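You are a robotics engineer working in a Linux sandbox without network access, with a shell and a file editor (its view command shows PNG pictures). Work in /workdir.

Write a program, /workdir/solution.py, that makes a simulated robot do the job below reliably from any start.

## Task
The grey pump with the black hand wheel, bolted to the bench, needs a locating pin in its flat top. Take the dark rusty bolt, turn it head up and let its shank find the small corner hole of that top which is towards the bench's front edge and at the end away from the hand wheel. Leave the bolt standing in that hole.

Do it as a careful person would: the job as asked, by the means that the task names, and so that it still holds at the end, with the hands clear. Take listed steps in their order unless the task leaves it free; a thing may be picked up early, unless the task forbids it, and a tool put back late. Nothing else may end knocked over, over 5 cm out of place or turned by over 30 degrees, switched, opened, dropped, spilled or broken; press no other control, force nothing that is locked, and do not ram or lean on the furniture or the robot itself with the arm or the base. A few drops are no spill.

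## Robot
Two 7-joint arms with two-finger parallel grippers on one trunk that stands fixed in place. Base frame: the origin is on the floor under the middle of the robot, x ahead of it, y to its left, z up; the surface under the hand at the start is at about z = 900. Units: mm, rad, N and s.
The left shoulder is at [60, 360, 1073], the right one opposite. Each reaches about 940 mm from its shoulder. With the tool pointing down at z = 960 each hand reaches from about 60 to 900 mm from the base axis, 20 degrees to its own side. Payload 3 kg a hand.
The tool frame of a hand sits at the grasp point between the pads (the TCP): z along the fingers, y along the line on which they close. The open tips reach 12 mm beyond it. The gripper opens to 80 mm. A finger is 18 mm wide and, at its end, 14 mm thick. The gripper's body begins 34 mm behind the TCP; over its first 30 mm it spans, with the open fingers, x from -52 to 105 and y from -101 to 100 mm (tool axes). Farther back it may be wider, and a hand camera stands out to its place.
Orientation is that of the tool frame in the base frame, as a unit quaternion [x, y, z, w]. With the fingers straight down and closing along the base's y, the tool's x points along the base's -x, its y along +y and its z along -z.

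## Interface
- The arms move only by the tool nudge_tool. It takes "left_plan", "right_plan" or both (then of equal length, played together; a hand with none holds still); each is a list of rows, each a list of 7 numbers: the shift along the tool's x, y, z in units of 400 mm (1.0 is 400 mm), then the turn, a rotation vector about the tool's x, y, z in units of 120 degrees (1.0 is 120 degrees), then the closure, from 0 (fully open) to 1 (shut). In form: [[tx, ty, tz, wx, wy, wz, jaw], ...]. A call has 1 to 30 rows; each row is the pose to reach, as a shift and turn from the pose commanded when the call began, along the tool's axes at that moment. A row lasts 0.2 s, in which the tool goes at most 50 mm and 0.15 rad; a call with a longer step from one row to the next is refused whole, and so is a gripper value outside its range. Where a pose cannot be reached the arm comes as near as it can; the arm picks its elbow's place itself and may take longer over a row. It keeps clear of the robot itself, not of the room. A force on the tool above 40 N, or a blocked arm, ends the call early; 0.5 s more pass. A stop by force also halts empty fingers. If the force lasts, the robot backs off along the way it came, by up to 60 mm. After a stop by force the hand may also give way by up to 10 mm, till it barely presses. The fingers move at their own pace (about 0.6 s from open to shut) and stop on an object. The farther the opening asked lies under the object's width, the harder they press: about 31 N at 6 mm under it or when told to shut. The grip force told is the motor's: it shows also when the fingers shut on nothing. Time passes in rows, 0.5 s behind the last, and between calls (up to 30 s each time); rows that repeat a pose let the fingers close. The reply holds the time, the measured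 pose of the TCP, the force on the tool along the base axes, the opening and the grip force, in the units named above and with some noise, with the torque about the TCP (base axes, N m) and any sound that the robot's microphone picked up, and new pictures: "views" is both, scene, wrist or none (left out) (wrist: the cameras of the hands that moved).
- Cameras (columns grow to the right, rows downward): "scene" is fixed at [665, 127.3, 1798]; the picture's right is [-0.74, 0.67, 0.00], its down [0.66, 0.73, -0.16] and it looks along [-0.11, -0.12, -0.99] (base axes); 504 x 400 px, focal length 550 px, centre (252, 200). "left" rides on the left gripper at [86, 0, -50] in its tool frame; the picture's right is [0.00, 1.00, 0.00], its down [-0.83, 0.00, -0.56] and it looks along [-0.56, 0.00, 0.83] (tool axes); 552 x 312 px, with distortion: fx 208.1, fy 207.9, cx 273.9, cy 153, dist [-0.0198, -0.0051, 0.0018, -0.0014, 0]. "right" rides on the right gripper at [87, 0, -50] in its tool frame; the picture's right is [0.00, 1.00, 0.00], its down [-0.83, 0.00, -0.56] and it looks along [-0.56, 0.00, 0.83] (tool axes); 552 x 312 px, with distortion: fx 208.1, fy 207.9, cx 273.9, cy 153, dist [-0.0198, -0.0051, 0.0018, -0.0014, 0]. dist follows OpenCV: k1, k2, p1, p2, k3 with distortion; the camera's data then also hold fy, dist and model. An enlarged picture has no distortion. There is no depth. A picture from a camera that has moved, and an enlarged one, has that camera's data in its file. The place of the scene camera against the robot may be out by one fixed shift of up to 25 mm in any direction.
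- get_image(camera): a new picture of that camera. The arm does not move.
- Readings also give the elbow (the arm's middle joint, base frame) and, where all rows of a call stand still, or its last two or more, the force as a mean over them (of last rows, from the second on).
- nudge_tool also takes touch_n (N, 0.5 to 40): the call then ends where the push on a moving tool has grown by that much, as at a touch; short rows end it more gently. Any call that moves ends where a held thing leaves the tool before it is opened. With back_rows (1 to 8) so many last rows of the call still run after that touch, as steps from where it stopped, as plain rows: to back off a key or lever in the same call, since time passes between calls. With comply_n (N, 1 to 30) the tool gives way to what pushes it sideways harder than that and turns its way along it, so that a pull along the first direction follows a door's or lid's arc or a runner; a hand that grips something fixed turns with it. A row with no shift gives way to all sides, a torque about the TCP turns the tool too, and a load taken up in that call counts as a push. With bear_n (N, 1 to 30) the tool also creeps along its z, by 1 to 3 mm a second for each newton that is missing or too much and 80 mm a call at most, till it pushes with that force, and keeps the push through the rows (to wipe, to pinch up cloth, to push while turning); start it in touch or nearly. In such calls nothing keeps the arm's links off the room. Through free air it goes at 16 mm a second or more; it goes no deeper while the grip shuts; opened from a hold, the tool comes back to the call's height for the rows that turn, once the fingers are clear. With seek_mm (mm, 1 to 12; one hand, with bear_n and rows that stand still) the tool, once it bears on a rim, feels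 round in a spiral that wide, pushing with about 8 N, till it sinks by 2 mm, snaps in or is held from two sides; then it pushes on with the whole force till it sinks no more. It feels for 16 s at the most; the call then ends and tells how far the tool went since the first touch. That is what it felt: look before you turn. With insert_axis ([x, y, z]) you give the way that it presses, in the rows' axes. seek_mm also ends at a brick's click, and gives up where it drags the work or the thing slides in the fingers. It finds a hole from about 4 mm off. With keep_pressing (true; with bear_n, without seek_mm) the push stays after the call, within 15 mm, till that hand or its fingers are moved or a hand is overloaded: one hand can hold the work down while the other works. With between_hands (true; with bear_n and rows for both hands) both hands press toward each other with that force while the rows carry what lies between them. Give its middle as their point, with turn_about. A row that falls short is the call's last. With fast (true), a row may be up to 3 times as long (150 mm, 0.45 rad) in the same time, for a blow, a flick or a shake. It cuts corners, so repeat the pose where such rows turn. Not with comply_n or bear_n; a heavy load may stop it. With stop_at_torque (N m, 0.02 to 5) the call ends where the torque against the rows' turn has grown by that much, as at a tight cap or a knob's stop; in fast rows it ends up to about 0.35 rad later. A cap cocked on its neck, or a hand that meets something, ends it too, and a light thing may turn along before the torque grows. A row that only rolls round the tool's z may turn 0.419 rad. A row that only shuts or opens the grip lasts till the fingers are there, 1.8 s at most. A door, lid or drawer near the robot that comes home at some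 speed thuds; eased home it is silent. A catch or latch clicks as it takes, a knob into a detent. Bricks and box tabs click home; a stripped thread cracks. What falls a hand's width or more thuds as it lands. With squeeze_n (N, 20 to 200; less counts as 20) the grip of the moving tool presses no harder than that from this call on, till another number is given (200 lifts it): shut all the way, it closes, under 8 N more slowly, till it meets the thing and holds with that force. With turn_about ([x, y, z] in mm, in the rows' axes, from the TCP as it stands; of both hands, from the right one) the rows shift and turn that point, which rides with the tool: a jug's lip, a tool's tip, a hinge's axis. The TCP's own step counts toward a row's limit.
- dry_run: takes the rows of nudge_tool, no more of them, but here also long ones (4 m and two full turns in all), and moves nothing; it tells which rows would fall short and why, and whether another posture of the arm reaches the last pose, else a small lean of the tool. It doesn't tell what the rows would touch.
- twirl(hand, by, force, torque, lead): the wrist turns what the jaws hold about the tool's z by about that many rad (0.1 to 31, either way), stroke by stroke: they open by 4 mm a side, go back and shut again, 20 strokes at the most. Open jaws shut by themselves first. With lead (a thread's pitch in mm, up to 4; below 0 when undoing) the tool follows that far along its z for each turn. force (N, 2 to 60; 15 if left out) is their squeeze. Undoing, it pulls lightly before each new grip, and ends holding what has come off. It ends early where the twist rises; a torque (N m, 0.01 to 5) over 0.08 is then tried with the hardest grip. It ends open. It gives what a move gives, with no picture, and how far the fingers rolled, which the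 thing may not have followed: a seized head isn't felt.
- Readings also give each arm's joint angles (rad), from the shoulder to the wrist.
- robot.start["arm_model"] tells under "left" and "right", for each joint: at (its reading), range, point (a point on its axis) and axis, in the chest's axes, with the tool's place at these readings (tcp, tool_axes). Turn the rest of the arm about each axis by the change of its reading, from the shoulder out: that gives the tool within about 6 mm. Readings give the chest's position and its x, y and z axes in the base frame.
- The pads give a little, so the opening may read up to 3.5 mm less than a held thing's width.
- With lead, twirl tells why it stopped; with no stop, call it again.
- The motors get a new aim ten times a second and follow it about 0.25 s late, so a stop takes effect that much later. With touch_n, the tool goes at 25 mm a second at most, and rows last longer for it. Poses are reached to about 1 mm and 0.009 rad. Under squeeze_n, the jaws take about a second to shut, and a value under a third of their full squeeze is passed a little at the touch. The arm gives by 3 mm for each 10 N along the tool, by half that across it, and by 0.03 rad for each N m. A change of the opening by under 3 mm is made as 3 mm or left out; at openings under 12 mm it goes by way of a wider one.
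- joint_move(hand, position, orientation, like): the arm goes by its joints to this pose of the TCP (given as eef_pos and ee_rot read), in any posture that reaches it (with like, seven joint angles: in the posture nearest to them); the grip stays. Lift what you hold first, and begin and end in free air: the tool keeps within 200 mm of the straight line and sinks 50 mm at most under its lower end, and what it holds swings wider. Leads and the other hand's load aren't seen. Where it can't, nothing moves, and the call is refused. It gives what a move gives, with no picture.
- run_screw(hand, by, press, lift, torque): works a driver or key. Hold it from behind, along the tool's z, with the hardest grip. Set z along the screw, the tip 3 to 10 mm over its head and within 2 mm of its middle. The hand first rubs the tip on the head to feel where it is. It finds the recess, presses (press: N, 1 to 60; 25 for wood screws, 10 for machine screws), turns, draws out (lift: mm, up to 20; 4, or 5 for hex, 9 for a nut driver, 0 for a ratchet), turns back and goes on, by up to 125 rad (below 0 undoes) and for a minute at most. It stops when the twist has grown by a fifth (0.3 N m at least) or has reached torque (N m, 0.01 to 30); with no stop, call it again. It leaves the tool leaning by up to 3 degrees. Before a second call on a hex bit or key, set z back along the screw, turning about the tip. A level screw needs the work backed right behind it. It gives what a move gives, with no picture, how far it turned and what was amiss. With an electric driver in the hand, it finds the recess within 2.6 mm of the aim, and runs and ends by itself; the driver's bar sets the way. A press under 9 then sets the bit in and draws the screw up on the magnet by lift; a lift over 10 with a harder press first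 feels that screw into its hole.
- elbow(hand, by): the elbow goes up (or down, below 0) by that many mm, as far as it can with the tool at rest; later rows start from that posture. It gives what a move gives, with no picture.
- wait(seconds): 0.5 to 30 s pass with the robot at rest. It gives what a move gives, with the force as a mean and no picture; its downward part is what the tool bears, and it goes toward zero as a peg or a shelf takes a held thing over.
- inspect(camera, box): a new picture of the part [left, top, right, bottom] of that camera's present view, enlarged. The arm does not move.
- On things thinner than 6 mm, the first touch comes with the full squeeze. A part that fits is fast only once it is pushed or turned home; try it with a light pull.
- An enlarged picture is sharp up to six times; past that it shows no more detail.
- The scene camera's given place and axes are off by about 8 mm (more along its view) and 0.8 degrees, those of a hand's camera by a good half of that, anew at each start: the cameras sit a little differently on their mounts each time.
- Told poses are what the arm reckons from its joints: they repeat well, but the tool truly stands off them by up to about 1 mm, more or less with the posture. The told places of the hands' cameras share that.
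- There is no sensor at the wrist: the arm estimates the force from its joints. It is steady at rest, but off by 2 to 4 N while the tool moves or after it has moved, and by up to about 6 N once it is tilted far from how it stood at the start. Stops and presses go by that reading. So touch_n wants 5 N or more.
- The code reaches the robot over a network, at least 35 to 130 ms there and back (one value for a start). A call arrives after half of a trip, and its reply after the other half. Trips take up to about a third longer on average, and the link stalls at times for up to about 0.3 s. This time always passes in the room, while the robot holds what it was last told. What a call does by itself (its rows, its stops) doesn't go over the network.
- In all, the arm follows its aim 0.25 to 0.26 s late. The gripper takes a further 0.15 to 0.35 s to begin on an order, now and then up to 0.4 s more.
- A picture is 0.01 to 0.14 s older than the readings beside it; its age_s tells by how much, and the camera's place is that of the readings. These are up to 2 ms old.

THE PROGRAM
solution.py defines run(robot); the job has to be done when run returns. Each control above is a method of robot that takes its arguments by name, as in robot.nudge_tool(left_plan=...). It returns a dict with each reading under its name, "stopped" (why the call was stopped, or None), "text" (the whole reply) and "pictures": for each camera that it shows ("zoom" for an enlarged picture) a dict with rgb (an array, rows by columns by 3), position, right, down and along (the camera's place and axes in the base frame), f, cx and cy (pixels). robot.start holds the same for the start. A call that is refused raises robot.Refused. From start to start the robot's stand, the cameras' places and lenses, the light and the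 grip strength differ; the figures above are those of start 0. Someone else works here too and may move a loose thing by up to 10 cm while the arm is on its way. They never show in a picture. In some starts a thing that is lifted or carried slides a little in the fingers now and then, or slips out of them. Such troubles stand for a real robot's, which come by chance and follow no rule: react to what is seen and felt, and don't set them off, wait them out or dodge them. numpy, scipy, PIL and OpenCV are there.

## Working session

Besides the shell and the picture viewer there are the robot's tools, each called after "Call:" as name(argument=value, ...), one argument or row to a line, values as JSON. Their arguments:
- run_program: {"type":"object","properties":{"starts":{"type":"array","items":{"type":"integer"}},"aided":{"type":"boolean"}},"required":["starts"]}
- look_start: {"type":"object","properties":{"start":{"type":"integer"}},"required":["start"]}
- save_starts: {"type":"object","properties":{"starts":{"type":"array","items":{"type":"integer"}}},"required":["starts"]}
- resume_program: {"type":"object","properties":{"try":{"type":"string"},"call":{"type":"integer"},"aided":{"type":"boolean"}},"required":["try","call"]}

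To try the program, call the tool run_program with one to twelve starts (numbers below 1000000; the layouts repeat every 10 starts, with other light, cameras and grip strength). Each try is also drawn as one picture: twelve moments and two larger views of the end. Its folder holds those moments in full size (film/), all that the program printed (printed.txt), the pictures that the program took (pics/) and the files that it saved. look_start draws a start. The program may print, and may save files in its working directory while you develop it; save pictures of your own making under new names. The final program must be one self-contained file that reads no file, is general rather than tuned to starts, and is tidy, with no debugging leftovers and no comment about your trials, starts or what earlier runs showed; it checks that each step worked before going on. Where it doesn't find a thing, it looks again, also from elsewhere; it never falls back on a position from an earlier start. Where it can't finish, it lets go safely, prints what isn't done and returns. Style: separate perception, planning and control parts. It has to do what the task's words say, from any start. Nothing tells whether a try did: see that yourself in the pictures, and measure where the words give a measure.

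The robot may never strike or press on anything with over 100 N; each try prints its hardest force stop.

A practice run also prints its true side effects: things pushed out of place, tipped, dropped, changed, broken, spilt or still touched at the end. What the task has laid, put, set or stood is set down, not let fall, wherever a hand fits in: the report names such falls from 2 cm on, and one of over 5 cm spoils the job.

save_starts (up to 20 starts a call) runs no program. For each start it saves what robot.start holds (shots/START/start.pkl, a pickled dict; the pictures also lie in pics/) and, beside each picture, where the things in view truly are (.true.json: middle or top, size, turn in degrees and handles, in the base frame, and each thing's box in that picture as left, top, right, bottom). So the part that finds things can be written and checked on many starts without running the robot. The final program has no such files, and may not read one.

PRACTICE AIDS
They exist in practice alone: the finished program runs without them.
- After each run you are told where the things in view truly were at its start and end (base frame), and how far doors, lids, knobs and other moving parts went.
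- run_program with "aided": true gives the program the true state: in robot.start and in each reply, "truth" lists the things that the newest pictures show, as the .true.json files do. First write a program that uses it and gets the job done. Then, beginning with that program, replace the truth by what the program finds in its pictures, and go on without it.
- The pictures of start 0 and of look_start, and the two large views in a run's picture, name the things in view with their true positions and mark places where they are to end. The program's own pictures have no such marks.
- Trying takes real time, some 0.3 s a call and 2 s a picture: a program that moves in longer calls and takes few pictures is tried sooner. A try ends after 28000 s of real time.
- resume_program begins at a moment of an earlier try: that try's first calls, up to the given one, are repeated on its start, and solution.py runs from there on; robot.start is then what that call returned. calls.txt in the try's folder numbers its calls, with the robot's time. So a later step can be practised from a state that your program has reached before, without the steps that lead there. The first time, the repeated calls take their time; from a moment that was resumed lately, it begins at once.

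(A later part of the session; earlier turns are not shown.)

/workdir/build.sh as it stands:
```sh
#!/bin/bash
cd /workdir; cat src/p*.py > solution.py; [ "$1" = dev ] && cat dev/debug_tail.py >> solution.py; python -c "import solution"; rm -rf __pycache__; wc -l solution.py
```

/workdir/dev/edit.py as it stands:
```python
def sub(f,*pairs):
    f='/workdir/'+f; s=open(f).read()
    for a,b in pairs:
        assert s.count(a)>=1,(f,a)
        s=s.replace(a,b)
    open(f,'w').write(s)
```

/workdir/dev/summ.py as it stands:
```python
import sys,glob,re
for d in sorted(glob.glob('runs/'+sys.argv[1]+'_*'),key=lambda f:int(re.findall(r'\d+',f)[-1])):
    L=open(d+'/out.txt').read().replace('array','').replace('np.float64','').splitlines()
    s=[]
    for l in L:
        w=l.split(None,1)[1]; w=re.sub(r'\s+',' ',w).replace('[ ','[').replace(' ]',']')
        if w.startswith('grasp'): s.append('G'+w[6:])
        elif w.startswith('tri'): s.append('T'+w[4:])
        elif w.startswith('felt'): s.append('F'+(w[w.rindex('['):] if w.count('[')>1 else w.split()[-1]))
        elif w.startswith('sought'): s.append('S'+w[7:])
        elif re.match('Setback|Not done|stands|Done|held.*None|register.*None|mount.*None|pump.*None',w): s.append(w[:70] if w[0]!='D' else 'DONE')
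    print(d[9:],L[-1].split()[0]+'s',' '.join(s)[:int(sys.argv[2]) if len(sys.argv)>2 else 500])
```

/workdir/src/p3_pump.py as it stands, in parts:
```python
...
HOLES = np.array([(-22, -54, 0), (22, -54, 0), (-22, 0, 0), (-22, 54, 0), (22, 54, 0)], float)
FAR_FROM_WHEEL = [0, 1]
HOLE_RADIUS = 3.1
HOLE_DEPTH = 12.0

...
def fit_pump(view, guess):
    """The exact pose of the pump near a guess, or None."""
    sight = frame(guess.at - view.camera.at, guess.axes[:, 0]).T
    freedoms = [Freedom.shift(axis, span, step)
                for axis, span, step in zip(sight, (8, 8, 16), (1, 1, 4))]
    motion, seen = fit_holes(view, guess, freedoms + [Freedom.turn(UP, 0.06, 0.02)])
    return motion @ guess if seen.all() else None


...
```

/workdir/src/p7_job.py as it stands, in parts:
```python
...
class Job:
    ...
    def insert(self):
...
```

View /workdir/runs/012_start39/film.png

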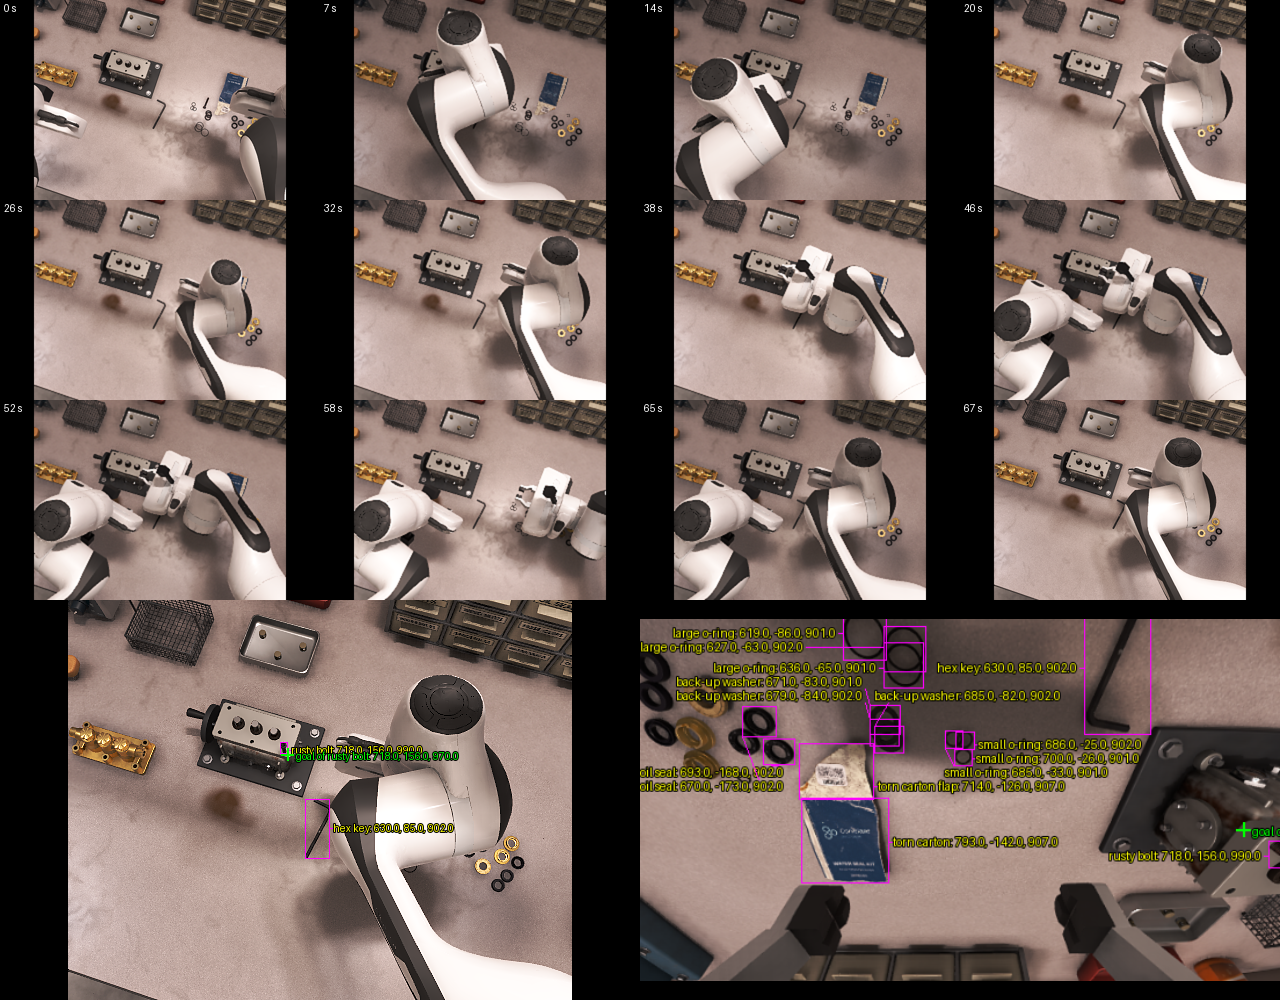

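```bash
cd /workdir; python - <<'E'
import sys; sys.path.insert(0,'dev')
from edit import sub
sub('src/p3_pump.py',
("FAR_FROM_WHEEL = [0, 1]\n","FAR_FROM_WHEEL = [0, 1]\nODD_HOLE = 2                # the one hole that tells the pump's ends apart\n"),
("if seen.all() else None","if seen[ODD_HOLE] and seen.sum() >= 4 else None"))
E
./build.sh dev
```

```text
970 solution.py
```

Call:
run_program(
  starts=[42,43,44,45,46,47,48,49,50,51,52,53],
)

```text
start 42: the program ran to its end; ended at 67 s after 42 calls; force stops 0; side effects: none; picture: runs/013_start42/film.png
truly, at the start (base frame, mm): rusty bolt middle [716.0, -115.0, 904.0], turned -97.0 degrees; front right bolt hole top [718.0, 106.0, 970.0], turned -90.0 degrees; left pump plunger middle [740.0, 190.0, 987.0], slid to -0.0 (shut -4.0, open 4.0); worn oil seal middle [740.0, 190.0, 984.0], turned -90.0 degrees; middle pump plunger middle [740.0, 160.0, 991.0], slid to 3.5 (shut -4.0, open 4.0); worn oil seal middle [740.0, 160.0, 984.0], turned -40.0 degrees; worn oil seal middle [740.0, 130.0, 984.0], turned 10.0 degrees; right pump plunger middle [740.0, 130.0, 984.0], slid to -3.5 (shut -4.0, open 4.0); pump hand wheel middle [740.0, 246.0, 948.0], turned to 0.0 degrees (shut 0.0, open 360.0); valve plug middle [660.0, 370.0, 951.0], turned -90.0 degrees; valve plug middle [660.0, 400.0, 951.0], turned -90.0 degrees; valve plug middle [660.0, 430.0, 951.0], turned -90.0 degrees; brass pump head middle [660.0, 400.0, 924.0], turned -90.0 degrees; water seal middle [630.0, -281.0, 902.0], turned 10.0 degrees; scuffed brass spacer middle [651.0, -250.0, 904.0], turned -70.0 degrees; water seal middle [649.0, -292.0, 902.0], turned -50.0 degrees
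truly, at the end (base frame, mm): rusty bolt middle [718.0, 106.0, 990.0], turned 166.0 degrees; front right bolt hole top [718.0, 106.0, 970.0], turned -90.0 degrees; small o-ring middle [686.0, -75.0, 902.0], turned 0.0 degrees; small o-ring middle [700.0, -76.0, 901.0], turned -30.0 degrees; small o-ring middle [685.0, -84.0, 901.0], turned -90.0 degrees; back-up washer middle [685.0, -132.0, 902.0], turned -56.0 degrees; back-up washer middle [679.0, -134.0, 902.0], turned -73.0 degrees; back-up washer middle [671.0, -133.0, 901.0], turned -90.0 degrees; large o-ring middle [636.0, -115.0, 901.0], turned 0.0 degrees; large o-ring middle [627.0, -113.0, 902.0], turned -70.0 degrees; torn carton flap middle [714.0, -176.0, 907.0], turned to -0.0 degrees (shut 0.0, open 120.0); large o-ring middle [619.0, -136.0, 901.0], turned 20.0 degrees; hex key middle [630.0, 35.0, 902.0], turned -10.0 degrees; oil seal middle [693.0, -218.0, 902.0], turned -82.0 degrees; torn carton middle [793.0, -192.0, 907.0], turned -90.0 degrees; oil seal middle [670.0, -223.0, 902.0], turned -90.0 degrees
truly, parts that move: left pump plunger slides from -4 (shut) to 4 (open) mm: -0 at the start, -0 to -0 on the way, -0 at the end; middle pump plunger slides from -4 (shut) to 4 (open) mm: 3.5 at the start, 3.5 to 3.5 on the way, 3.5 at the end; right pump plunger slides from -4 (shut) to 4 (open) mm: -3.5 at the start, -3.5 to -3.5 on the way, -3.5 at the end; pump hand wheel turns from 0 (shut) to 360 (open) degrees: 0 at the start, 0 to 0 on the way, 0 at the end; torn carton flap turns from 0 (shut) to 120 (open) degrees: -0 at the start, -0 to -0 on the way, -0 at the end
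Done: the bolt stands head up in the pump's front corner hole.

start 43: the program ran to its end; ended at 60 s after 38 calls; force stops 0; side effects: none; picture: runs/013_start43/film.png
truly, at the start (base frame, mm): rusty bolt middle [716.0, -65.0, 904.0], turned -97.0 degrees; front right bolt hole top [718.0, 156.0, 970.0], turned -90.0 degrees; left pump plunger middle [740.0, 240.0, 987.0], slid to -0.0 (shut -4.0, open 4.0); worn oil seal middle [740.0, 240.0, 984.0], turned -90.0 degrees; middle pump plunger middle [740.0, 210.0, 991.0], slid to 3.5 (shut -4.0, open 4.0); worn oil seal middle [740.0, 210.0, 984.0], turned -40.0 degrees; valve plug middle [660.0, 420.0, 951.0], turned -90.0 degrees; worn oil seal middle [740.0, 180.0, 984.0], turned 10.0 degrees; right pump plunger middle [740.0, 180.0, 984.0], slid to -3.5 (shut -4.0, open 4.0); large o-ring middle [619.0, -86.0, 901.0], turned 20.0 degrees; pump hand wheel middle [740.0, 296.0, 948.0], turned to 0.0 degrees (shut 0.0, open 360.0); valve plug middle [660.0, 450.0, 951.0], turned -90.0 degrees; large o-ring middle [627.0, -63.0, 902.0], turned -70.0 degrees; water seal middle [630.0, -231.0, 902.0], turned 10.0 degrees; scuffed brass spacer middle [651.0, -200.0, 904.0], turned -70.0 degrees; large o-ring middle [636.0, -65.0, 901.0], turned 0.0 degrees
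truly, at the end (base frame, mm): rusty bolt middle [718.0, 156.0, 990.0], turned 165.0 degrees; front right bolt hole top [718.0, 156.0, 970.0], turned -90.0 degrees; small o-ring middle [686.0, -25.0, 902.0], turned 0.0 degrees; small o-ring middle [700.0, -26.0, 901.0], turned -30.0 degrees; small o-ring middle [685.0, -34.0, 901.0], turned -90.0 degrees; back-up washer middle [685.0, -82.0, 902.0], turned -56.0 degrees; back-up washer middle [679.0, -84.0, 902.0], turned -73.0 degrees; back-up washer middle [671.0, -83.0, 901.0], turned -90.0 degrees; large o-ring middle [636.0, -65.0, 901.0], turned 0.0 degrees; large o-ring middle [627.0, -63.0, 902.0], turned -70.0 degrees; torn carton flap middle [714.0, -126.0, 907.0], turned to -0.0 degrees (shut 0.0, open 120.0); large o-ring middle [619.0, -86.0, 901.0], turned 20.0 degrees; hex key middle [630.0, 85.0, 902.0], turned -10.0 degrees; oil seal middle [693.0, -168.0, 902.0], turned -82.0 degrees; torn carton middle [793.0, -142.0, 907.0], turned -90.0 degrees; oil seal middle [670.0, -173.0, 902.0], turned -90.0 degrees
truly, parts that move: left pump plunger slides from -4 (shut) to 4 (open) mm: -0 at the start, -0 to -0 on the way, -0 at the end; middle pump plunger slides from -4 (shut) to 4 (open) mm: 3.5 at the start, 3.5 to 3.5 on the way, 3.5 at the end; right pump plunger slides from -4 (shut) to 4 (open) mm: -3.5 at the start, -3.5 to -3.5 on the way, -3.5 at the end; pump hand wheel turns from 0 (shut) to 360 (open) degrees: 0 at the start, 0 to 0 on the way, 0 at the end; torn carton flap turns from 0 (shut) to 120 (open) degrees: -0 at the start, -0 to -0 on the way, -0 at the end
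Done: the bolt stands head up in the pump's front corner hole.

start 44: the program ran to its end; ended at 72 s after 45 calls; force stops 0; side effects: none; picture: runs/013_start44/film.png
truly, at the start (base frame, mm): rusty bolt middle [766.0, -115.0, 904.0], turned -97.0 degrees; front right bolt hole top [768.0, 106.0, 970.0], turned -90.0 degrees; water seal middle [680.0, -281.0, 902.0], turned 10.0 degrees; scuffed brass spacer middle [701.0, -250.0, 904.0], turned -70.0 degrees; water seal middle [699.0, -292.0, 902.0], turned -50.0 degrees; valve plug middle [710.0, 370.0, 951.0], turned -90.0 degrees; water seal middle [725.0, -303.0, 902.0], turned -90.0 degrees; clean brass spacer middle [728.0, -277.0, 904.0], turned -12.0 degrees; oil seal middle [720.0, -223.0, 902.0], turned -90.0 degrees; valve plug middle [710.0, 400.0, 951.0], turned -90.0 degrees; oil seal middle [735.0, -242.0, 902.0], turned -60.0 degrees; large o-ring middle [669.0, -136.0, 901.0], turned 20.0 degrees; left pump plunger middle [790.0, 190.0, 987.0], slid to -0.0 (shut -4.0, open 4.0); clean brass spacer middle [753.0, -287.0, 904.0], turned -11.0 degrees; oil seal middle [743.0, -218.0, 902.0], turned -82.0 degrees; worn oil seal middle [790.0, 190.0, 984.0], turned -90.0 degrees
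truly, at the end (base frame, mm): rusty bolt middle [768.0, 106.0, 990.0], turned 165.0 degrees; front right bolt hole top [768.0, 106.0, 970.0], turned -90.0 degrees; small o-ring middle [736.0, -76.0, 902.0], turned 0.0 degrees; small o-ring middle [750.0, -76.0, 901.0], turned -30.0 degrees; small o-ring middle [735.0, -84.0, 901.0], turned -90.0 degrees; back-up washer middle [735.0, -132.0, 902.0], turned -56.0 degrees; back-up washer middle [729.0, -134.0, 902.0], turned -73.0 degrees; back-up washer middle [721.0, -133.0, 901.0], turned -90.0 degrees; large o-ring middle [686.0, -115.0, 901.0], turned 0.0 degrees; large o-ring middle [677.0, -113.0, 902.0], turned -70.0 degrees; torn carton flap middle [764.0, -176.0, 907.0], turned to -0.0 degrees (shut 0.0, open 120.0); large o-ring middle [669.0, -136.0, 901.0], turned 20.0 degrees; hex key middle [680.0, 35.0, 902.0], turned -10.0 degrees; oil seal middle [743.0, -218.0, 902.0], turned -82.0 degrees; torn carton middle [843.0, -192.0, 907.0], turned -90.0 degrees; oil seal middle [720.0, -223.0, 902.0], turned -90.0 degrees
truly, parts that move: left pump plunger slides from -4 (shut) to 4 (open) mm: -0 at the start, -0 to -0 on the way, -0 at the end; right pump plunger slides from -4 (shut) to 4 (open) mm: -3.5 at the start, -3.5 to -3.5 on the way, -3.5 at the end; middle pump plunger slides from -4 (shut) to 4 (open) mm: 3.5 at the start, 3.5 to 3.5 on the way, 3.5 at the end; pump hand wheel turns from 0 (shut) to 360 (open) degrees: 0 at the start, 0 to 0 on the way, 0 at the end; torn carton flap turns from 0 (shut) to 120 (open) degrees: -0 at the start, -0 to -0 on the way, -0 at the end
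Done: the bolt stands head up in the pump's front corner hole.

start 45: the program ran to its end; ended at 65 s after 42 calls; force stops 0; side effects: none; picture: runs/013_start45/film.png
truly, at the start (base frame, mm): rusty bolt middle [716.0, -115.0, 904.0], turned -97.0 degrees; front right bolt hole top [718.0, 106.0, 970.0], turned -90.0 degrees; left pump plunger middle [740.0, 190.0, 987.0], slid to -0.0 (shut -4.0, open 4.0); worn oil seal middle [740.0, 190.0, 984.0], turned -90.0 degrees; middle pump plunger middle [740.0, 160.0, 991.0], slid to 3.5 (shut -4.0, open 4.0); worn oil seal middle [740.0, 160.0, 984.0], turned -40.0 degrees; worn oil seal middle [740.0, 130.0, 984.0], turned 10.0 degrees; right pump plunger middle [740.0, 130.0, 984.0], slid to -3.5 (shut -4.0, open 4.0); pump hand wheel middle [740.0, 246.0, 948.0], turned to 0.0 degrees (shut 0.0, open 360.0); valve plug middle [660.0, 370.0, 951.0], turned -90.0 degrees; valve plug middle [660.0, 400.0, 951.0], turned -90.0 degrees; valve plug middle [660.0, 430.0, 951.0], turned -90.0 degrees; brass pump head middle [660.0, 400.0, 924.0], turned -90.0 degrees; scuffed brass spacer middle [651.0, -250.0, 904.0], turned -70.0 degrees; large o-ring middle [619.0, -136.0, 901.0], turned 20.0 degrees; oil seal middle [670.0, -223.0, 902.0], turned -90.0 degrees
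truly, at the end (base frame, mm): rusty bolt middle [718.0, 106.0, 990.0], turned 165.0 degrees; front right bolt hole top [718.0, 106.0, 970.0], turned -90.0 degrees; small o-ring middle [686.0, -75.0, 902.0], turned 0.0 degrees; small o-ring middle [700.0, -76.0, 901.0], turned -30.0 degrees; small o-ring middle [685.0, -84.0, 901.0], turned -90.0 degrees; back-up washer middle [685.0, -132.0, 902.0], turned -56.0 degrees; back-up washer middle [679.0, -134.0, 902.0], turned -73.0 degrees; back-up washer middle [671.0, -133.0, 901.0], turned -90.0 degrees; large o-ring middle [636.0, -115.0, 901.0], turned 0.0 degrees; large o-ring middle [627.0, -113.0, 902.0], turned -70.0 degrees; torn carton flap middle [714.0, -176.0, 907.0], turned to -0.0 degrees (shut 0.0, open 120.0); large o-ring middle [619.0, -136.0, 901.0], turned 20.0 degrees; hex key middle [630.0, 35.0, 902.0], turned -10.0 degrees; oil seal middle [693.0, -218.0, 902.0], turned -82.0 degrees; torn carton middle [793.0, -192.0, 907.0], turned -90.0 degrees; oil seal middle [670.0, -223.0, 902.0], turned -90.0 degrees
truly, parts that move: left pump plunger slides from -4 (shut) to 4 (open) mm: -0 at the start, -0 to -0 on the way, -0 at the end; middle pump plunger slides from -4 (shut) to 4 (open) mm: 3.5 at the start, 3.5 to 3.5 on the way, 3.5 at the end; right pump plunger slides from -4 (shut) to 4 (open) mm: -3.5 at the start, -3.5 to -3.5 on the way, -3.5 at the end; pump hand wheel turns from 0 (shut) to 360 (open) degrees: 0 at the start, 0 to 0 on the way, 0 at the end; torn carton flap turns from 0 (shut) to 120 (open) degrees: -0 at the start, -0 to -0 on the way, -0 at the end
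Done: the bolt stands head up in the pump's front corner hole.

start 46: the program ran to its end; ended at 59 s after 38 calls; force stops 0; side effects: none; picture: runs/013_start46/film.png
truly, at the start (base frame, mm): rusty bolt middle [716.0, -65.0, 904.0], turned -97.0 degrees; front right bolt hole top [718.0, 156.0, 970.0], turned -90.0 degrees; water seal middle [630.0, -231.0, 902.0], turned 10.0 degrees; scuffed brass spacer middle [651.0, -200.0, 904.0], turned -70.0 degrees; water seal middle [649.0, -242.0, 902.0], turned -50.0 degrees; middle pump plunger middle [740.0, 210.0, 991.0], slid to 3.5 (shut -4.0, open 4.0); clean brass spacer middle [678.0, -227.0, 904.0], turned -12.0 degrees; water seal middle [675.0, -253.0, 902.0], turned -90.0 degrees; left pump plunger middle [740.0, 240.0, 987.0], slid to -0.0 (shut -4.0, open 4.0); oil seal middle [670.0, -173.0, 902.0], turned -90.0 degrees; worn oil seal middle [740.0, 210.0, 984.0], turned -40.0 degrees; worn oil seal middle [740.0, 180.0, 984.0], turned 10.0 degrees; right pump plunger middle [740.0, 180.0, 984.0], slid to -3.5 (shut -4.0, open 4.0); worn oil seal middle [740.0, 240.0, 984.0], turned -90.0 degrees; oil seal middle [685.0, -192.0, 902.0], turned -60.0 degrees; clean brass spacer middle [703.0, -237.0, 904.0], turned -11.0 degrees
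truly, at the end (base frame, mm): rusty bolt middle [718.0, 156.0, 990.0], turned 166.0 degrees; front right bolt hole top [718.0, 156.0, 970.0], turned -90.0 degrees; small o-ring middle [686.0, -25.0, 902.0], turned 0.0 degrees; small o-ring middle [700.0, -26.0, 901.0], turned -30.0 degrees; small o-ring middle [685.0, -34.0, 901.0], turned -90.0 degrees; back-up washer middle [685.0, -82.0, 902.0], turned -56.0 degrees; back-up washer middle [679.0, -84.0, 902.0], turned -73.0 degrees; back-up washer middle [671.0, -83.0, 901.0], turned -90.0 degrees; large o-ring middle [636.0, -65.0, 901.0], turned 0.0 degrees; large o-ring middle [627.0, -63.0, 902.0], turned -70.0 degrees; torn carton flap middle [714.0, -126.0, 907.0], turned to -0.0 degrees (shut 0.0, open 120.0); large o-ring middle [619.0, -86.0, 901.0], turned 20.0 degrees; hex key middle [630.0, 85.0, 902.0], turned -10.0 degrees; oil seal middle [693.0, -168.0, 902.0], turned -82.0 degrees; torn carton middle [793.0, -142.0, 907.0], turned -90.0 degrees; oil seal middle [670.0, -173.0, 902.0], turned -90.0 degrees
truly, parts that move: middle pump plunger slides from -4 (shut) to 4 (open) mm: 3.5 at the start, 3.5 to 3.5 on the way, 3.5 at the end; left pump plunger slides from -4 (shut) to 4 (open) mm: -0 at the start, -0 to -0 on the way, -0 at the end; right pump plunger slides from -4 (shut) to 4 (open) mm: -3.5 at the start, -3.5 to -3.5 on the way, -3.5 at the end; torn carton flap turns from 0 (shut) to 120 (open) degrees: -0 at the start, -0 to -0 on the way, -0 at the end; pump hand wheel turns from 0 (shut) to 360 (open) degrees: 0 at the start, 0 to 0 on the way, 0 at the end
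Done: the bolt stands head up in the pump's front corner hole.

start 47: the program ran to its end; ended at 66 s after 42 calls; force stops 0; side effects: none; picture: runs/013_start47/film.png
truly, at the start (base frame, mm): rusty bolt middle [766.0, -115.0, 904.0], turned -97.0 degrees; front right bolt hole top [768.0, 106.0, 970.0], turned -90.0 degrees; left pump plunger middle [790.0, 190.0, 987.0], slid to -0.0 (shut -4.0, open 4.0); middle pump plunger middle [790.0, 160.0, 991.0], slid to 3.5 (shut -4.0, open 4.0); worn oil seal middle [790.0, 190.0, 984.0], turned -90.0 degrees; worn oil seal middle [790.0, 160.0, 984.0], turned -40.0 degrees; worn oil seal middle [790.0, 130.0, 984.0], turned 10.0 degrees; right pump plunger middle [790.0, 130.0, 984.0], slid to -3.5 (shut -4.0, open 4.0); valve plug middle [710.0, 370.0, 951.0], turned -90.0 degrees; valve plug middle [710.0, 400.0, 951.0], turned -90.0 degrees; pump hand wheel middle [790.0, 246.0, 948.0], turned to 0.0 degrees (shut 0.0, open 360.0); water seal middle [680.0, -281.0, 902.0], turned 10.0 degrees; water seal middle [699.0, -292.0, 902.0], turned -50.0 degrees; scuffed brass spacer middle [701.0, -250.0, 904.0], turned -70.0 degrees; valve plug middle [710.0, 430.0, 951.0], turned -90.0 degrees; water seal middle [725.0, -303.0, 902.0], turned -90.0 degrees
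truly, at the end (base frame, mm): rusty bolt middle [768.0, 106.0, 990.0], turned 166.0 degrees; front right bolt hole top [768.0, 106.0, 970.0], turned -90.0 degrees; small o-ring middle [736.0, -76.0, 902.0], turned 0.0 degrees; small o-ring middle [750.0, -76.0, 901.0], turned -30.0 degrees; small o-ring middle [735.0, -84.0, 901.0], turned -90.0 degrees; back-up washer middle [735.0, -132.0, 902.0], turned -56.0 degrees; back-up washer middle [729.0, -134.0, 902.0], turned -73.0 degrees; back-up washer middle [721.0, -133.0, 901.0], turned -90.0 degrees; large o-ring middle [686.0, -115.0, 901.0], turned 0.0 degrees; large o-ring middle [677.0, -113.0, 902.0], turned -70.0 degrees; torn carton flap middle [764.0, -176.0, 907.0], turned to -0.0 degrees (shut 0.0, open 120.0); large o-ring middle [669.0, -136.0, 901.0], turned 20.0 degrees; hex key middle [680.0, 35.0, 902.0], turned -10.0 degrees; oil seal middle [743.0, -218.0, 902.0], turned -82.0 degrees; torn carton middle [843.0, -192.0, 907.0], turned -90.0 degrees; oil seal middle [720.0, -223.0, 902.0], turned -90.0 degrees
truly, parts that move: left pump plunger slides from -4 (shut) to 4 (open) mm: -0 at the start, -0 to -0 on the way, -0 at the end; middle pump plunger slides from -4 (shut) to 4 (open) mm: 3.5 at the start, 3.5 to 3.5 on the way, 3.5 at the end; right pump plunger slides from -4 (shut) to 4 (open) mm: -3.5 at the start, -3.5 to -3.5 on the way, -3.5 at the end; pump hand wheel turns from 0 (shut) to 360 (open) degrees: 0 at the start, 0 to 0 on the way, 0 at the end; torn carton flap turns from 0 (shut) to 120 (open) degrees: -0 at the start, -0 to -0 on the way, -0 at the end
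Done: the bolt stands head up in the pump's front corner hole.

start 48: the program ran to its end; ended at 66 s after 42 calls; force stops 0; side effects: none; picture: runs/013_start48/film.png
truly, at the start (base frame, mm): rusty bolt middle [716.0, -115.0, 904.0], turned -97.0 degrees; front right bolt hole top [718.0, 106.0, 970.0], turned -90.0 degrees; middle pump plunger middle [740.0, 160.0, 991.0], slid to 3.5 (shut -4.0, open 4.0); left pump plunger middle [740.0, 190.0, 987.0], slid to -0.0 (shut -4.0, open 4.0); water seal middle [630.0, -281.0, 902.0], turned 10.0 degrees; scuffed brass spacer middle [651.0, -250.0, 904.0], turned -70.0 degrees; worn oil seal middle [740.0, 190.0, 984.0], turned -90.0 degrees; worn oil seal middle [740.0, 160.0, 984.0], turned -40.0 degrees; worn oil seal middle [740.0, 130.0, 984.0], turned 10.0 degrees; right pump plunger middle [740.0, 130.0, 984.0], slid to -3.5 (shut -4.0, open 4.0); water seal middle [649.0, -292.0, 902.0], turned -50.0 degrees; oil seal middle [670.0, -223.0, 902.0], turned -90.0 degrees; large o-ring middle [619.0, -136.0, 901.0], turned 20.0 degrees; clean brass spacer middle [678.0, -277.0, 904.0], turned -12.0 degrees; oil seal middle [685.0, -242.0, 902.0], turned -60.0 degrees; water seal middle [675.0, -303.0, 902.0], turned -90.0 degrees
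truly, at the end (base frame, mm): rusty bolt middle [718.0, 106.0, 990.0], turned 161.0 degrees; front right bolt hole top [718.0, 106.0, 970.0], turned -90.0 degrees; small o-ring middle [686.0, -75.0, 902.0], turned 0.0 degrees; small o-ring middle [700.0, -76.0, 901.0], turned -30.0 degrees; small o-ring middle [685.0, -84.0, 901.0], turned -90.0 degrees; back-up washer middle [685.0, -132.0, 902.0], turned -56.0 degrees; back-up washer middle [679.0, -134.0, 902.0], turned -73.0 degrees; back-up washer middle [671.0, -133.0, 901.0], turned -90.0 degrees; large o-ring middle [636.0, -115.0, 901.0], turned 0.0 degrees; large o-ring middle [627.0, -113.0, 902.0], turned -70.0 degrees; torn carton flap middle [714.0, -176.0, 907.0], turned to -0.0 degrees (shut 0.0, open 120.0); large o-ring middle [619.0, -136.0, 901.0], turned 20.0 degrees; hex key middle [630.0, 35.0, 902.0], turned -10.0 degrees; oil seal middle [693.0, -218.0, 902.0], turned -82.0 degrees; torn carton middle [793.0, -192.0, 907.0], turned -90.0 degrees; oil seal middle [670.0, -223.0, 902.0], turned -90.0 degrees
truly, parts that move: middle pump plunger slides from -4 (shut) to 4 (open) mm: 3.5 at the start, 3.5 to 3.5 on the way, 3.5 at the end; left pump plunger slides from -4 (shut) to 4 (open) mm: -0 at the start, -0 to -0 on the way, -0 at the end; right pump plunger slides from -4 (shut) to 4 (open) mm: -3.5 at the start, -3.5 to -3.5 on the way, -3.5 at the end; pump hand wheel turns from 0 (shut) to 360 (open) degrees: 0 at the start, 0 to 0 on the way, 0 at the end; torn carton flap turns from 0 (shut) to 120 (open) degrees: -0 at the start, -0 to -0 on the way, -0 at the end
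Done: the bolt stands head up in the pump's front corner hole.

start 49: the program ran to its end; ended at 64 s after 39 calls; force stops 0; side effects: none; picture: runs/013_start49/film.png
truly, at the start (base frame, mm): rusty bolt middle [716.0, -65.0, 904.0], turned -97.0 degrees; front right bolt hole top [718.0, 156.0, 970.0], turned -90.0 degrees; water seal middle [649.0, -242.0, 902.0], turned -50.0 degrees; scuffed brass spacer middle [651.0, -200.0, 904.0], turned -70.0 degrees; water seal middle [630.0, -231.0, 902.0], turned 10.0 degrees; water seal middle [675.0, -253.0, 902.0], turned -90.0 degrees; clean brass spacer middle [678.0, -227.0, 904.0], turned -12.0 degrees; clean brass spacer middle [703.0, -237.0, 904.0], turned -11.0 degrees; oil seal middle [685.0, -192.0, 902.0], turned -60.0 degrees; oil seal middle [670.0, -173.0, 902.0], turned -90.0 degrees; oil seal middle [693.0, -168.0, 902.0], turned -82.0 degrees; torn carton flap middle [714.0, -126.0, 907.0], turned to -0.0 degrees (shut 0.0, open 120.0); middle pump plunger middle [740.0, 210.0, 991.0], slid to 3.5 (shut -4.0, open 4.0); left pump plunger middle [740.0, 240.0, 987.0], slid to -0.0 (shut -4.0, open 4.0); seal carrier middle [700.0, -400.0, 906.0], turned -70.0 degrees; worn oil seal middle [740.0, 210.0, 984.0], turned -40.0 degrees
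truly, at the end (base frame, mm): rusty bolt middle [718.0, 156.0, 990.0], turned 165.0 degrees; front right bolt hole top [718.0, 156.0, 970.0], turned -90.0 degrees; small o-ring middle [686.0, -25.0, 902.0], turned 0.0 degrees; small o-ring middle [700.0, -26.0, 901.0], turned -30.0 degrees; small o-ring middle [685.0, -34.0, 901.0], turned -90.0 degrees; back-up washer middle [685.0, -82.0, 902.0], turned -56.0 degrees; back-up washer middle [679.0, -84.0, 902.0], turned -73.0 degrees; back-up washer middle [671.0, -83.0, 901.0], turned -90.0 degrees; large o-ring middle [636.0, -65.0, 901.0], turned 0.0 degrees; large o-ring middle [627.0, -63.0, 902.0], turned -70.0 degrees; torn carton flap middle [714.0, -126.0, 907.0], turned to -0.0 degrees (shut 0.0, open 120.0); large o-ring middle [619.0, -86.0, 901.0], turned 20.0 degrees; hex key middle [630.0, 85.0, 902.0], turned -10.0 degrees; oil seal middle [693.0, -168.0, 902.0], turned -82.0 degrees; torn carton middle [793.0, -142.0, 907.0], turned -90.0 degrees; oil seal middle [670.0, -173.0, 902.0], turned -90.0 degrees
truly, parts that move: torn carton flap turns from 0 (shut) to 120 (open) degrees: -0 at the start, -0 to -0 on the way, -0 at the end; middle pump plunger slides from -4 (shut) to 4 (open) mm: 3.5 at the start, 3.5 to 3.5 on the way, 3.5 at the end; left pump plunger slides from -4 (shut) to 4 (open) mm: -0 at the start, -0 to -0 on the way, -0 at the end; right pump plunger slides from -4 (shut) to 4 (open) mm: -3.5 at the start, -3.5 to -3.5 on the way, -3.5 at the end; pump hand wheel turns from 0 (shut) to 360 (open) degrees: 0 at the start, 0 to 0 on the way, 0 at the end
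Done: the bolt stands head up in the pump's front corner hole.

start 50: the program ran to its end; ended at 62 s after 39 calls; force stops 0; side effects: none; picture: runs/013_start50/film.png
truly, at the start (base frame, mm): rusty bolt middle [716.0, -65.0, 904.0], turned -97.0 degrees; front right bolt hole top [718.0, 156.0, 970.0], turned -90.0 degrees; scuffed brass spacer middle [651.0, -200.0, 904.0], turned -70.0 degrees; water seal middle [649.0, -242.0, 902.0], turned -50.0 degrees; water seal middle [630.0, -231.0, 902.0], turned 10.0 degrees; water seal middle [675.0, -253.0, 902.0], turned -90.0 degrees; clean brass spacer middle [678.0, -227.0, 904.0], turned -12.0 degrees; clean brass spacer middle [703.0, -237.0, 904.0], turned -11.0 degrees; oil seal middle [685.0, -192.0, 902.0], turned -60.0 degrees; oil seal middle [670.0, -173.0, 902.0], turned -90.0 degrees; oil seal middle [693.0, -168.0, 902.0], turned -82.0 degrees; torn carton flap middle [714.0, -126.0, 907.0], turned to -0.0 degrees (shut 0.0, open 120.0); left pump plunger middle [740.0, 240.0, 987.0], slid to -0.0 (shut -4.0, open 4.0); middle pump plunger middle [740.0, 210.0, 991.0], slid to 3.5 (shut -4.0, open 4.0); worn oil seal middle [740.0, 240.0, 984.0], turned -90.0 degrees; worn oil seal middle [740.0, 210.0, 984.0], turned -40.0 degrees
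truly, at the end (base frame, mm): rusty bolt middle [718.0, 156.0, 990.0], turned 165.0 degrees; front right bolt hole top [718.0, 156.0, 970.0], turned -90.0 degrees; small o-ring middle [686.0, -25.0, 902.0], turned 0.0 degrees; small o-ring middle [700.0, -26.0, 901.0], turned -30.0 degrees; small o-ring middle [685.0, -34.0, 901.0], turned -90.0 degrees; back-up washer middle [685.0, -82.0, 902.0], turned -56.0 degrees; back-up washer middle [679.0, -84.0, 902.0], turned -73.0 degrees; back-up washer middle [671.0, -83.0, 901.0], turned -90.0 degrees; large o-ring middle [636.0, -65.0, 901.0], turned 0.0 degrees; large o-ring middle [627.0, -63.0, 902.0], turned -70.0 degrees; torn carton flap middle [714.0, -126.0, 907.0], turned to -0.0 degrees (shut 0.0, open 120.0); large o-ring middle [619.0, -86.0, 901.0], turned 20.0 degrees; hex key middle [630.0, 85.0, 902.0], turned -10.0 degrees; oil seal middle [693.0, -168.0, 902.0], turned -82.0 degrees; torn carton middle [793.0, -142.0, 907.0], turned -90.0 degrees; oil seal middle [670.0, -173.0, 902.0], turned -90.0 degrees
truly, parts that move: torn carton flap turns from 0 (shut) to 120 (open) degrees: -0 at the start, -0 to -0 on the way, -0 at the end; left pump plunger slides from -4 (shut) to 4 (open) mm: -0 at the start, -0 to -0 on the way, -0 at the end; middle pump plunger slides from -4 (shut) to 4 (open) mm: 3.5 at the start, 3.5 to 3.5 on the way, 3.5 at the end; right pump plunger slides from -4 (shut) to 4 (open) mm: -3.5 at the start, -3.5 to -3.5 on the way, -3.5 at the end; pump hand wheel turns from 0 (shut) to 360 (open) degrees: 0 at the start, 0 to 0 on the way, 0 at the end
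Done: the bolt stands head up in the pump's front corner hole.

start 51: the program ran to its end; ended at 68 s after 42 calls; force stops 0; side effects: none; picture: runs/013_start51/film.png
truly, at the start (base frame, mm): rusty bolt middle [766.0, -115.0, 904.0], turned -97.0 degrees; front right bolt hole top [768.0, 106.0, 970.0], turned -90.0 degrees; large o-ring middle [669.0, -136.0, 901.0], turned 20.0 degrees; large o-ring middle [677.0, -113.0, 902.0], turned -70.0 degrees; large o-ring middle [686.0, -115.0, 901.0], turned 0.0 degrees; scuffed brass spacer middle [701.0, -250.0, 904.0], turned -70.0 degrees; water seal middle [680.0, -281.0, 902.0], turned 10.0 degrees; left pump plunger middle [790.0, 190.0, 987.0], slid to -0.0 (shut -4.0, open 4.0); middle pump plunger middle [790.0, 160.0, 991.0], slid to 3.5 (shut -4.0, open 4.0); worn oil seal middle [790.0, 190.0, 984.0], turned -90.0 degrees; valve plug middle [710.0, 370.0, 951.0], turned -90.0 degrees; worn oil seal middle [790.0, 160.0, 984.0], turned -40.0 degrees; oil seal middle [720.0, -223.0, 902.0], turned -90.0 degrees; back-up washer middle [721.0, -133.0, 901.0], turned -90.0 degrees; back-up washer middle [729.0, -134.0, 902.0], turned -73.0 degrees; water seal middle [699.0, -292.0, 902.0], turned -50.0 degrees
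truly, at the end (base frame, mm): rusty bolt middle [768.0, 106.0, 990.0], turned 165.0 degrees; front right bolt hole top [768.0, 106.0, 970.0], turned -90.0 degrees; small o-ring middle [736.0, -76.0, 902.0], turned 0.0 degrees; small o-ring middle [750.0, -76.0, 901.0], turned -30.0 degrees; small o-ring middle [735.0, -84.0, 901.0], turned -90.0 degrees; back-up washer middle [735.0, -132.0, 902.0], turned -56.0 degrees; back-up washer middle [729.0, -134.0, 902.0], turned -73.0 degrees; back-up washer middle [721.0, -133.0, 901.0], turned -90.0 degrees; large o-ring middle [686.0, -115.0, 901.0], turned 0.0 degrees; large o-ring middle [677.0, -113.0, 902.0], turned -70.0 degrees; torn carton flap middle [764.0, -176.0, 907.0], turned to -0.0 degrees (shut 0.0, open 120.0); large o-ring middle [669.0, -136.0, 901.0], turned 20.0 degrees; hex key middle [680.0, 35.0, 902.0], turned -10.0 degrees; oil seal middle [743.0, -218.0, 902.0], turned -82.0 degrees; torn carton middle [843.0, -192.0, 907.0], turned -90.0 degrees; oil seal middle [720.0, -223.0, 902.0], turned -90.0 degrees
truly, parts that move: left pump plunger slides from -4 (shut) to 4 (open) mm: -0 at the start, -0 to -0 on the way, -0 at the end; middle pump plunger slides from -4 (shut) to 4 (open) mm: 3.5 at the start, 3.5 to 3.5 on the way, 3.5 at the end; right pump plunger slides from -4 (shut) to 4 (open) mm: -3.5 at the start, -3.5 to -3.5 on the way, -3.5 at the end; pump hand wheel turns from 0 (shut) to 360 (open) degrees: 0 at the start, 0 to 0 on the way, 0 at the end; torn carton flap turns from 0 (shut) to 120 (open) degrees: -0 at the start, -0 to -0 on the way, -0 at the end
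Done: the bolt stands head up in the pump's front corner hole.

start 52: the program ran to its end; ended at 64 s after 39 calls; force stops 0; side effects: none; picture: runs/013_start52/film.png
truly, at the start (base frame, mm): rusty bolt middle [716.0, -115.0, 904.0], turned -97.0 degrees; front right bolt hole top [718.0, 106.0, 970.0], turned -90.0 degrees; middle pump plunger middle [740.0, 160.0, 991.0], slid to 3.5 (shut -4.0, open 4.0); large o-ring middle [619.0, -136.0, 901.0], turned 20.0 degrees; left pump plunger middle [740.0, 190.0, 987.0], slid to -0.0 (shut -4.0, open 4.0); worn oil seal middle [740.0, 160.0, 984.0], turned -40.0 degrees; worn oil seal middle [740.0, 190.0, 984.0], turned -90.0 degrees; large o-ring middle [627.0, -113.0, 902.0], turned -70.0 degrees; worn oil seal middle [740.0, 130.0, 984.0], turned 10.0 degrees; right pump plunger middle [740.0, 130.0, 984.0], slid to -3.5 (shut -4.0, open 4.0); scuffed brass spacer middle [651.0, -250.0, 904.0], turned -70.0 degrees; large o-ring middle [636.0, -115.0, 901.0], turned 0.0 degrees; water seal middle [630.0, -281.0, 902.0], turned 10.0 degrees; oil seal middle [670.0, -223.0, 902.0], turned -90.0 degrees; back-up washer middle [671.0, -133.0, 901.0], turned -90.0 degrees; water seal middle [649.0, -292.0, 902.0], turned -50.0 degrees
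truly, at the end (base frame, mm): rusty bolt middle [718.0, 106.0, 990.0], turned 164.0 degrees; front right bolt hole top [718.0, 106.0, 970.0], turned -90.0 degrees; small o-ring middle [686.0, -75.0, 902.0], turned 0.0 degrees; small o-ring middle [700.0, -76.0, 901.0], turned -30.0 degrees; small o-ring middle [685.0, -84.0, 901.0], turned -90.0 degrees; back-up washer middle [685.0, -132.0, 902.0], turned -56.0 degrees; back-up washer middle [679.0, -134.0, 902.0], turned -73.0 degrees; back-up washer middle [671.0, -133.0, 901.0], turned -90.0 degrees; large o-ring middle [636.0, -115.0, 901.0], turned 0.0 degrees; large o-ring middle [627.0, -113.0, 902.0], turned -70.0 degrees; torn carton flap middle [714.0, -176.0, 907.0], turned to -0.0 degrees (shut 0.0, open 120.0); large o-ring middle [619.0, -136.0, 901.0], turned 20.0 degrees; hex key middle [630.0, 35.0, 902.0], turned -10.0 degrees; oil seal middle [693.0, -218.0, 902.0], turned -82.0 degrees; torn carton middle [793.0, -192.0, 907.0], turned -90.0 degrees; oil seal middle [670.0, -223.0, 902.0], turned -90.0 degrees
truly, parts that move: middle pump plunger slides from -4 (shut) to 4 (open) mm: 3.5 at the start, 3.5 to 3.5 on the way, 3.5 at the end; left pump plunger slides from -4 (shut) to 4 (open) mm: -0 at the start, -0 to -0 on the way, -0 at the end; right pump plunger slides from -4 (shut) to 4 (open) mm: -3.5 at the start, -3.5 to -3.5 on the way, -3.5 at the end; torn carton flap turns from 0 (shut) to 120 (open) degrees: -0 at the start, -0 to -0 on the way, -0 at the end; pump hand wheel turns from 0 (shut) to 360 (open) degrees: 0 at the start, 0 to 0 on the way, 0 at the end
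Done: the bolt stands head up in the pump's front corner hole.

start 53: the program ran to its end; ended at 59 s after 38 calls; force stops 0; side effects: none; picture: runs/013_start53/film.png
truly, at the start (base frame, mm): rusty bolt middle [716.0, -65.0, 904.0], turned -97.0 degrees; front right bolt hole top [718.0, 156.0, 970.0], turned -90.0 degrees; water seal middle [649.0, -242.0, 902.0], turned -50.0 degrees; water seal middle [630.0, -231.0, 902.0], turned 10.0 degrees; water seal middle [675.0, -253.0, 902.0], turned -90.0 degrees; scuffed brass spacer middle [652.0, -199.0, 904.0], turned -70.0 degrees; clean brass spacer middle [678.0, -227.0, 904.0], turned -12.0 degrees; clean brass spacer middle [703.0, -237.0, 904.0], turned -11.0 degrees; oil seal middle [685.0, -192.0, 902.0], turned -60.0 degrees; oil seal middle [670.0, -173.0, 902.0], turned -90.0 degrees; white sorting tray middle [608.0, -420.0, 909.0], turned -90.0 degrees; seal carrier middle [700.0, -400.0, 906.0], turned -70.0 degrees; oil seal middle [693.0, -168.0, 902.0], turned -82.0 degrees; left pump plunger middle [740.0, 240.0, 987.0], slid to -0.0 (shut -4.0, open 4.0); middle pump plunger middle [740.0, 210.0, 991.0], slid to 3.5 (shut -4.0, open 4.0); worn oil seal middle [740.0, 240.0, 984.0], turned -90.0 degrees
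truly, at the end (base frame, mm): rusty bolt middle [718.0, 156.0, 990.0], turned 164.0 degrees; front right bolt hole top [718.0, 156.0, 970.0], turned -90.0 degrees; small o-ring middle [686.0, -25.0, 902.0], turned 0.0 degrees; small o-ring middle [700.0, -26.0, 901.0], turned -30.0 degrees; small o-ring middle [685.0, -33.0, 901.0], turned -90.0 degrees; back-up washer middle [685.0, -82.0, 902.0], turned -56.0 degrees; back-up washer middle [679.0, -84.0, 902.0], turned -73.0 degrees; back-up washer middle [671.0, -83.0, 901.0], turned -90.0 degrees; large o-ring middle [636.0, -65.0, 901.0], turned 0.0 degrees; large o-ring middle [627.0, -63.0, 902.0], turned -70.0 degrees; torn carton flap middle [714.0, -126.0, 907.0], turned to -0.0 degrees (shut 0.0, open 120.0); large o-ring middle [619.0, -86.0, 901.0], turned 20.0 degrees; hex key middle [630.0, 85.0, 902.0], turned -10.0 degrees; oil seal middle [693.0, -168.0, 902.0], turned -82.0 degrees; torn carton middle [793.0, -142.0, 907.0], turned -90.0 degrees; oil seal middle [670.0, -173.0, 902.0], turned -90.0 degrees
truly, parts that move: left pump plunger slides from -4 (shut) to 4 (open) mm: -0 at the start, -0 to -0 on the way, -0 at the end; middle pump plunger slides from -4 (shut) to 4 (open) mm: 3.5 at the start, 3.5 to 3.5 on the way, 3.5 at the end; torn carton flap turns from 0 (shut) to 120 (open) degrees: -0 at the start, -0 to -0 on the way, -0 at the end; right pump plunger slides from -4 (shut) to 4 (open) mm: -3.5 at the start, -3.5 to -3.5 on the way, -3.5 at the end; pump hand wheel turns from 0 (shut) to 360 (open) degrees: 0 at the start, 0 to 0 on the way, 0 at the end
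Done: the bolt stands head up in the pump's front corner hole.
```

```bash
cd /workdir; python dev/summ.py 013 330; grep -h "held " runs/013_*/out.txt | sed 's/array//g;s/np.float64//g' | cut -c1-90 | awk 'NR%2==1'; grep -h "mount" runs/01[23]*/out.txt | cut -c8-
```

```text
start42 67.2s F913.3] F913.4] G[-22.88 -0. 9.79] T[-22.23 -2.18 9.96] 0.1 F[-0.68 -0.34 -0.34] S[-1.32 -0.72 -12.25] stands 14 True DONE
start43 60.2s F912.5] G[-22.75 -0. 9.22] T[-23.45 -0.12 8.56] 0.08 F[0. 0. -12.5] stands 13 True DONE
start44 71.9s F912.5] F912.7] F912.7] G[-21.94 0. 9.24] T[-22.64 0.5 7.82] 0.18 F[0.41 -0.43 1.14] S[0.57 -1.17 -10.93] stands 15 True DONE
start45 65.3s F912.3] F912.2] G[-22.68 0. 9.5] T[-21.38 -1.58 11.36] 0.31 F[-1.48 0.36 0.49] S[-2.16 -0.3 -11.45] stands 14 True DONE
start46 59.3s F912.7] G[-22.42 0. 9.08] T[-22.64 0. 8.68] 0.08 F[0. -0. -12.5] stands 13 True DONE
start47 66.0s F911.9] F911.9] G[-23.46 0. 9.47] T[-25.89 -0.64 8.95] 0.31 F[-0.03 0.12 -0.69] S[-0.28 -0.35 -12.39] stands 14 True DONE
start48 66.2s F911.9] F911.9] G[-23.25 -0. 9.64] T[-23.27 -1.5 8.25] 0.29 F[0.24 -0.41 0.33] S[-0.23 -1.12 -11.44] stands 14 True DONE
start49 64.3s F912.4] G[-23.81 -0. 9.53] T[-24.26 -1.31 9.96] 0.4 F[-0.5 0.92 -0.85] S[-0.64 -0.08 -12.87] stands 13 True DONE
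start50 61.7s F912.7] G[-23.73 -0. 9.21] T[-23.79 0.46 10.08] 0.0 F[0.15 -0.81 0.59] S[0.27 -0.29 -11.43] stands 13 True DONE
start51 67.9s F911.8] F911.6] G[-22.84 -0. 9.34] T[-22.66 -0.48 9.21] 0.04 F[0.19 -0.45 -0.38] S[-0.65 -0.55 -12.51] stands 14 True DONE
start52 64.2s F912.5] G[-23.33 -0. 9.08] T[-23.77 -0.52 7.69] 0.02 F[-1.04 -0.08 0.33] S[-0.87 -0.91 -11.65] stands 13 True DONE
start53 59.3s F911.9] G[-23.23 -0. 9.65] T[-26.31 0.31 10.75] 0.04 F[0. 0. -12.5] stands 13 True DONE
  39.0 held 11 (([-24.15,   0.  ,   6.87]), (3.7), ([-0.27, -2.98,  7.93]))
  51.9   play r 3 {'bear_n': 7, 'seek_mm': 2, 'insert_axis': [-0.9978625575494127, 0.00429
  38.1 held 12 (([-23.46,   0.  ,   8.54]), (3.1), ([-0.06, -0.71,  8.33]))
  47.4 held 14 (([-22.34,   0.  ,   7.88]), (3.7), ([-0.12, -1.37,  8.68]))
  38.9 held 11 (([-22.59,   0.  ,   9.25]), (3.1), ([-0.02, -0.25,  9.11]))
  50.0   play r 3 {'bear_n': 7, 'seek_mm': 2, 'insert_axis': [-0.9986984077755381, -0.0012
  37.5 held 12 (([-22.6 ,   0.  ,   8.68]), (3.6), ([-0.04, -0.41,  8.84]))
  42.0 held 13 (([-26.33,   0.  ,   8.87]), (3.2), ([-0.07, -0.76,  6.17]))
  39.0 held 11 (([-24.5 ,   0.  ,   6.15]), (3.6), ([-0.32, -3.55,  7.95]))
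  50.4   play r 3 {'bear_n': 7, 'seek_mm': 2, 'insert_axis': [-0.9985948131101436, -0.0014
  39.1 held 12 (([-25.07,   0.  ,   9.81]), (2.5), ([0.02, 0.2 , 7.73]))
  35.1 held 10 (([-23.37,   0.  ,  10.7 ]), (2.8), ([0.13, 1.51, 9.27]))
  45.9   play r 3 {'bear_n': 7, 'seek_mm': 2, 'insert_axis': [-0.998590195001346, 0.000796
  42.8 held 13 (([-22.84,   0.  ,   9.15]), (3.4), ([-0.02, -0.18,  9.01]))
  36.7 held 10 (([-24.24,  -0.  ,   6.97]), (4.0), ([-0.2 , -2.15,  8.2 ]))
  48.2   play r 3 {'bear_n': 7, 'seek_mm': 2, 'insert_axis': [-0.9979461647423613, -0.0068
  37.7 held 12 (([-26.2 ,   0.  ,  10.79]), (2.6), ([0.08, 0.96, 5.97]))
mount 1 [-4.27  0.32 -2.57]
mount 1 [-3.8  -2.34 -1.7 ]
mount 1 [-0.55 -0.66 -4.35]
mount 1 [ 2.04 -0.43 -5.85]
mount 1 [-4.38  3.48  3.71]
mount 1 [-2.99  0.45  4.38]
mount 1 [ 0.19 -1.22 -0.84]
mount 1 [ 2.97 -1.25  9.06]
mount 1 [-1.67  0.89  4.98]
mount 1 [-1.32 -0.64  3.59]
mount 1 [  2.4    4.4  -10.21]
mount 1 [1.72 0.88 2.58]
mount 1 [ 1.93 -0.69 -3.38]
mount 1 [-2.52 -4.52  8.5 ]
mount 1 [-5.86  2.05 -0.69]
mount 1 [-3.23 -2.21  2.32]
mount 1 [2.62 5.24 3.04]
mount 1 [ 2.63  0.44 -7.08]
mount 1 [-1.99  1.35  1.54]
mount 1 [8.65 1.17 7.29]
mount 1 [-1.11  1.11 -2.79]
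mount 1 [-5.47 -2.2   2.15]
```

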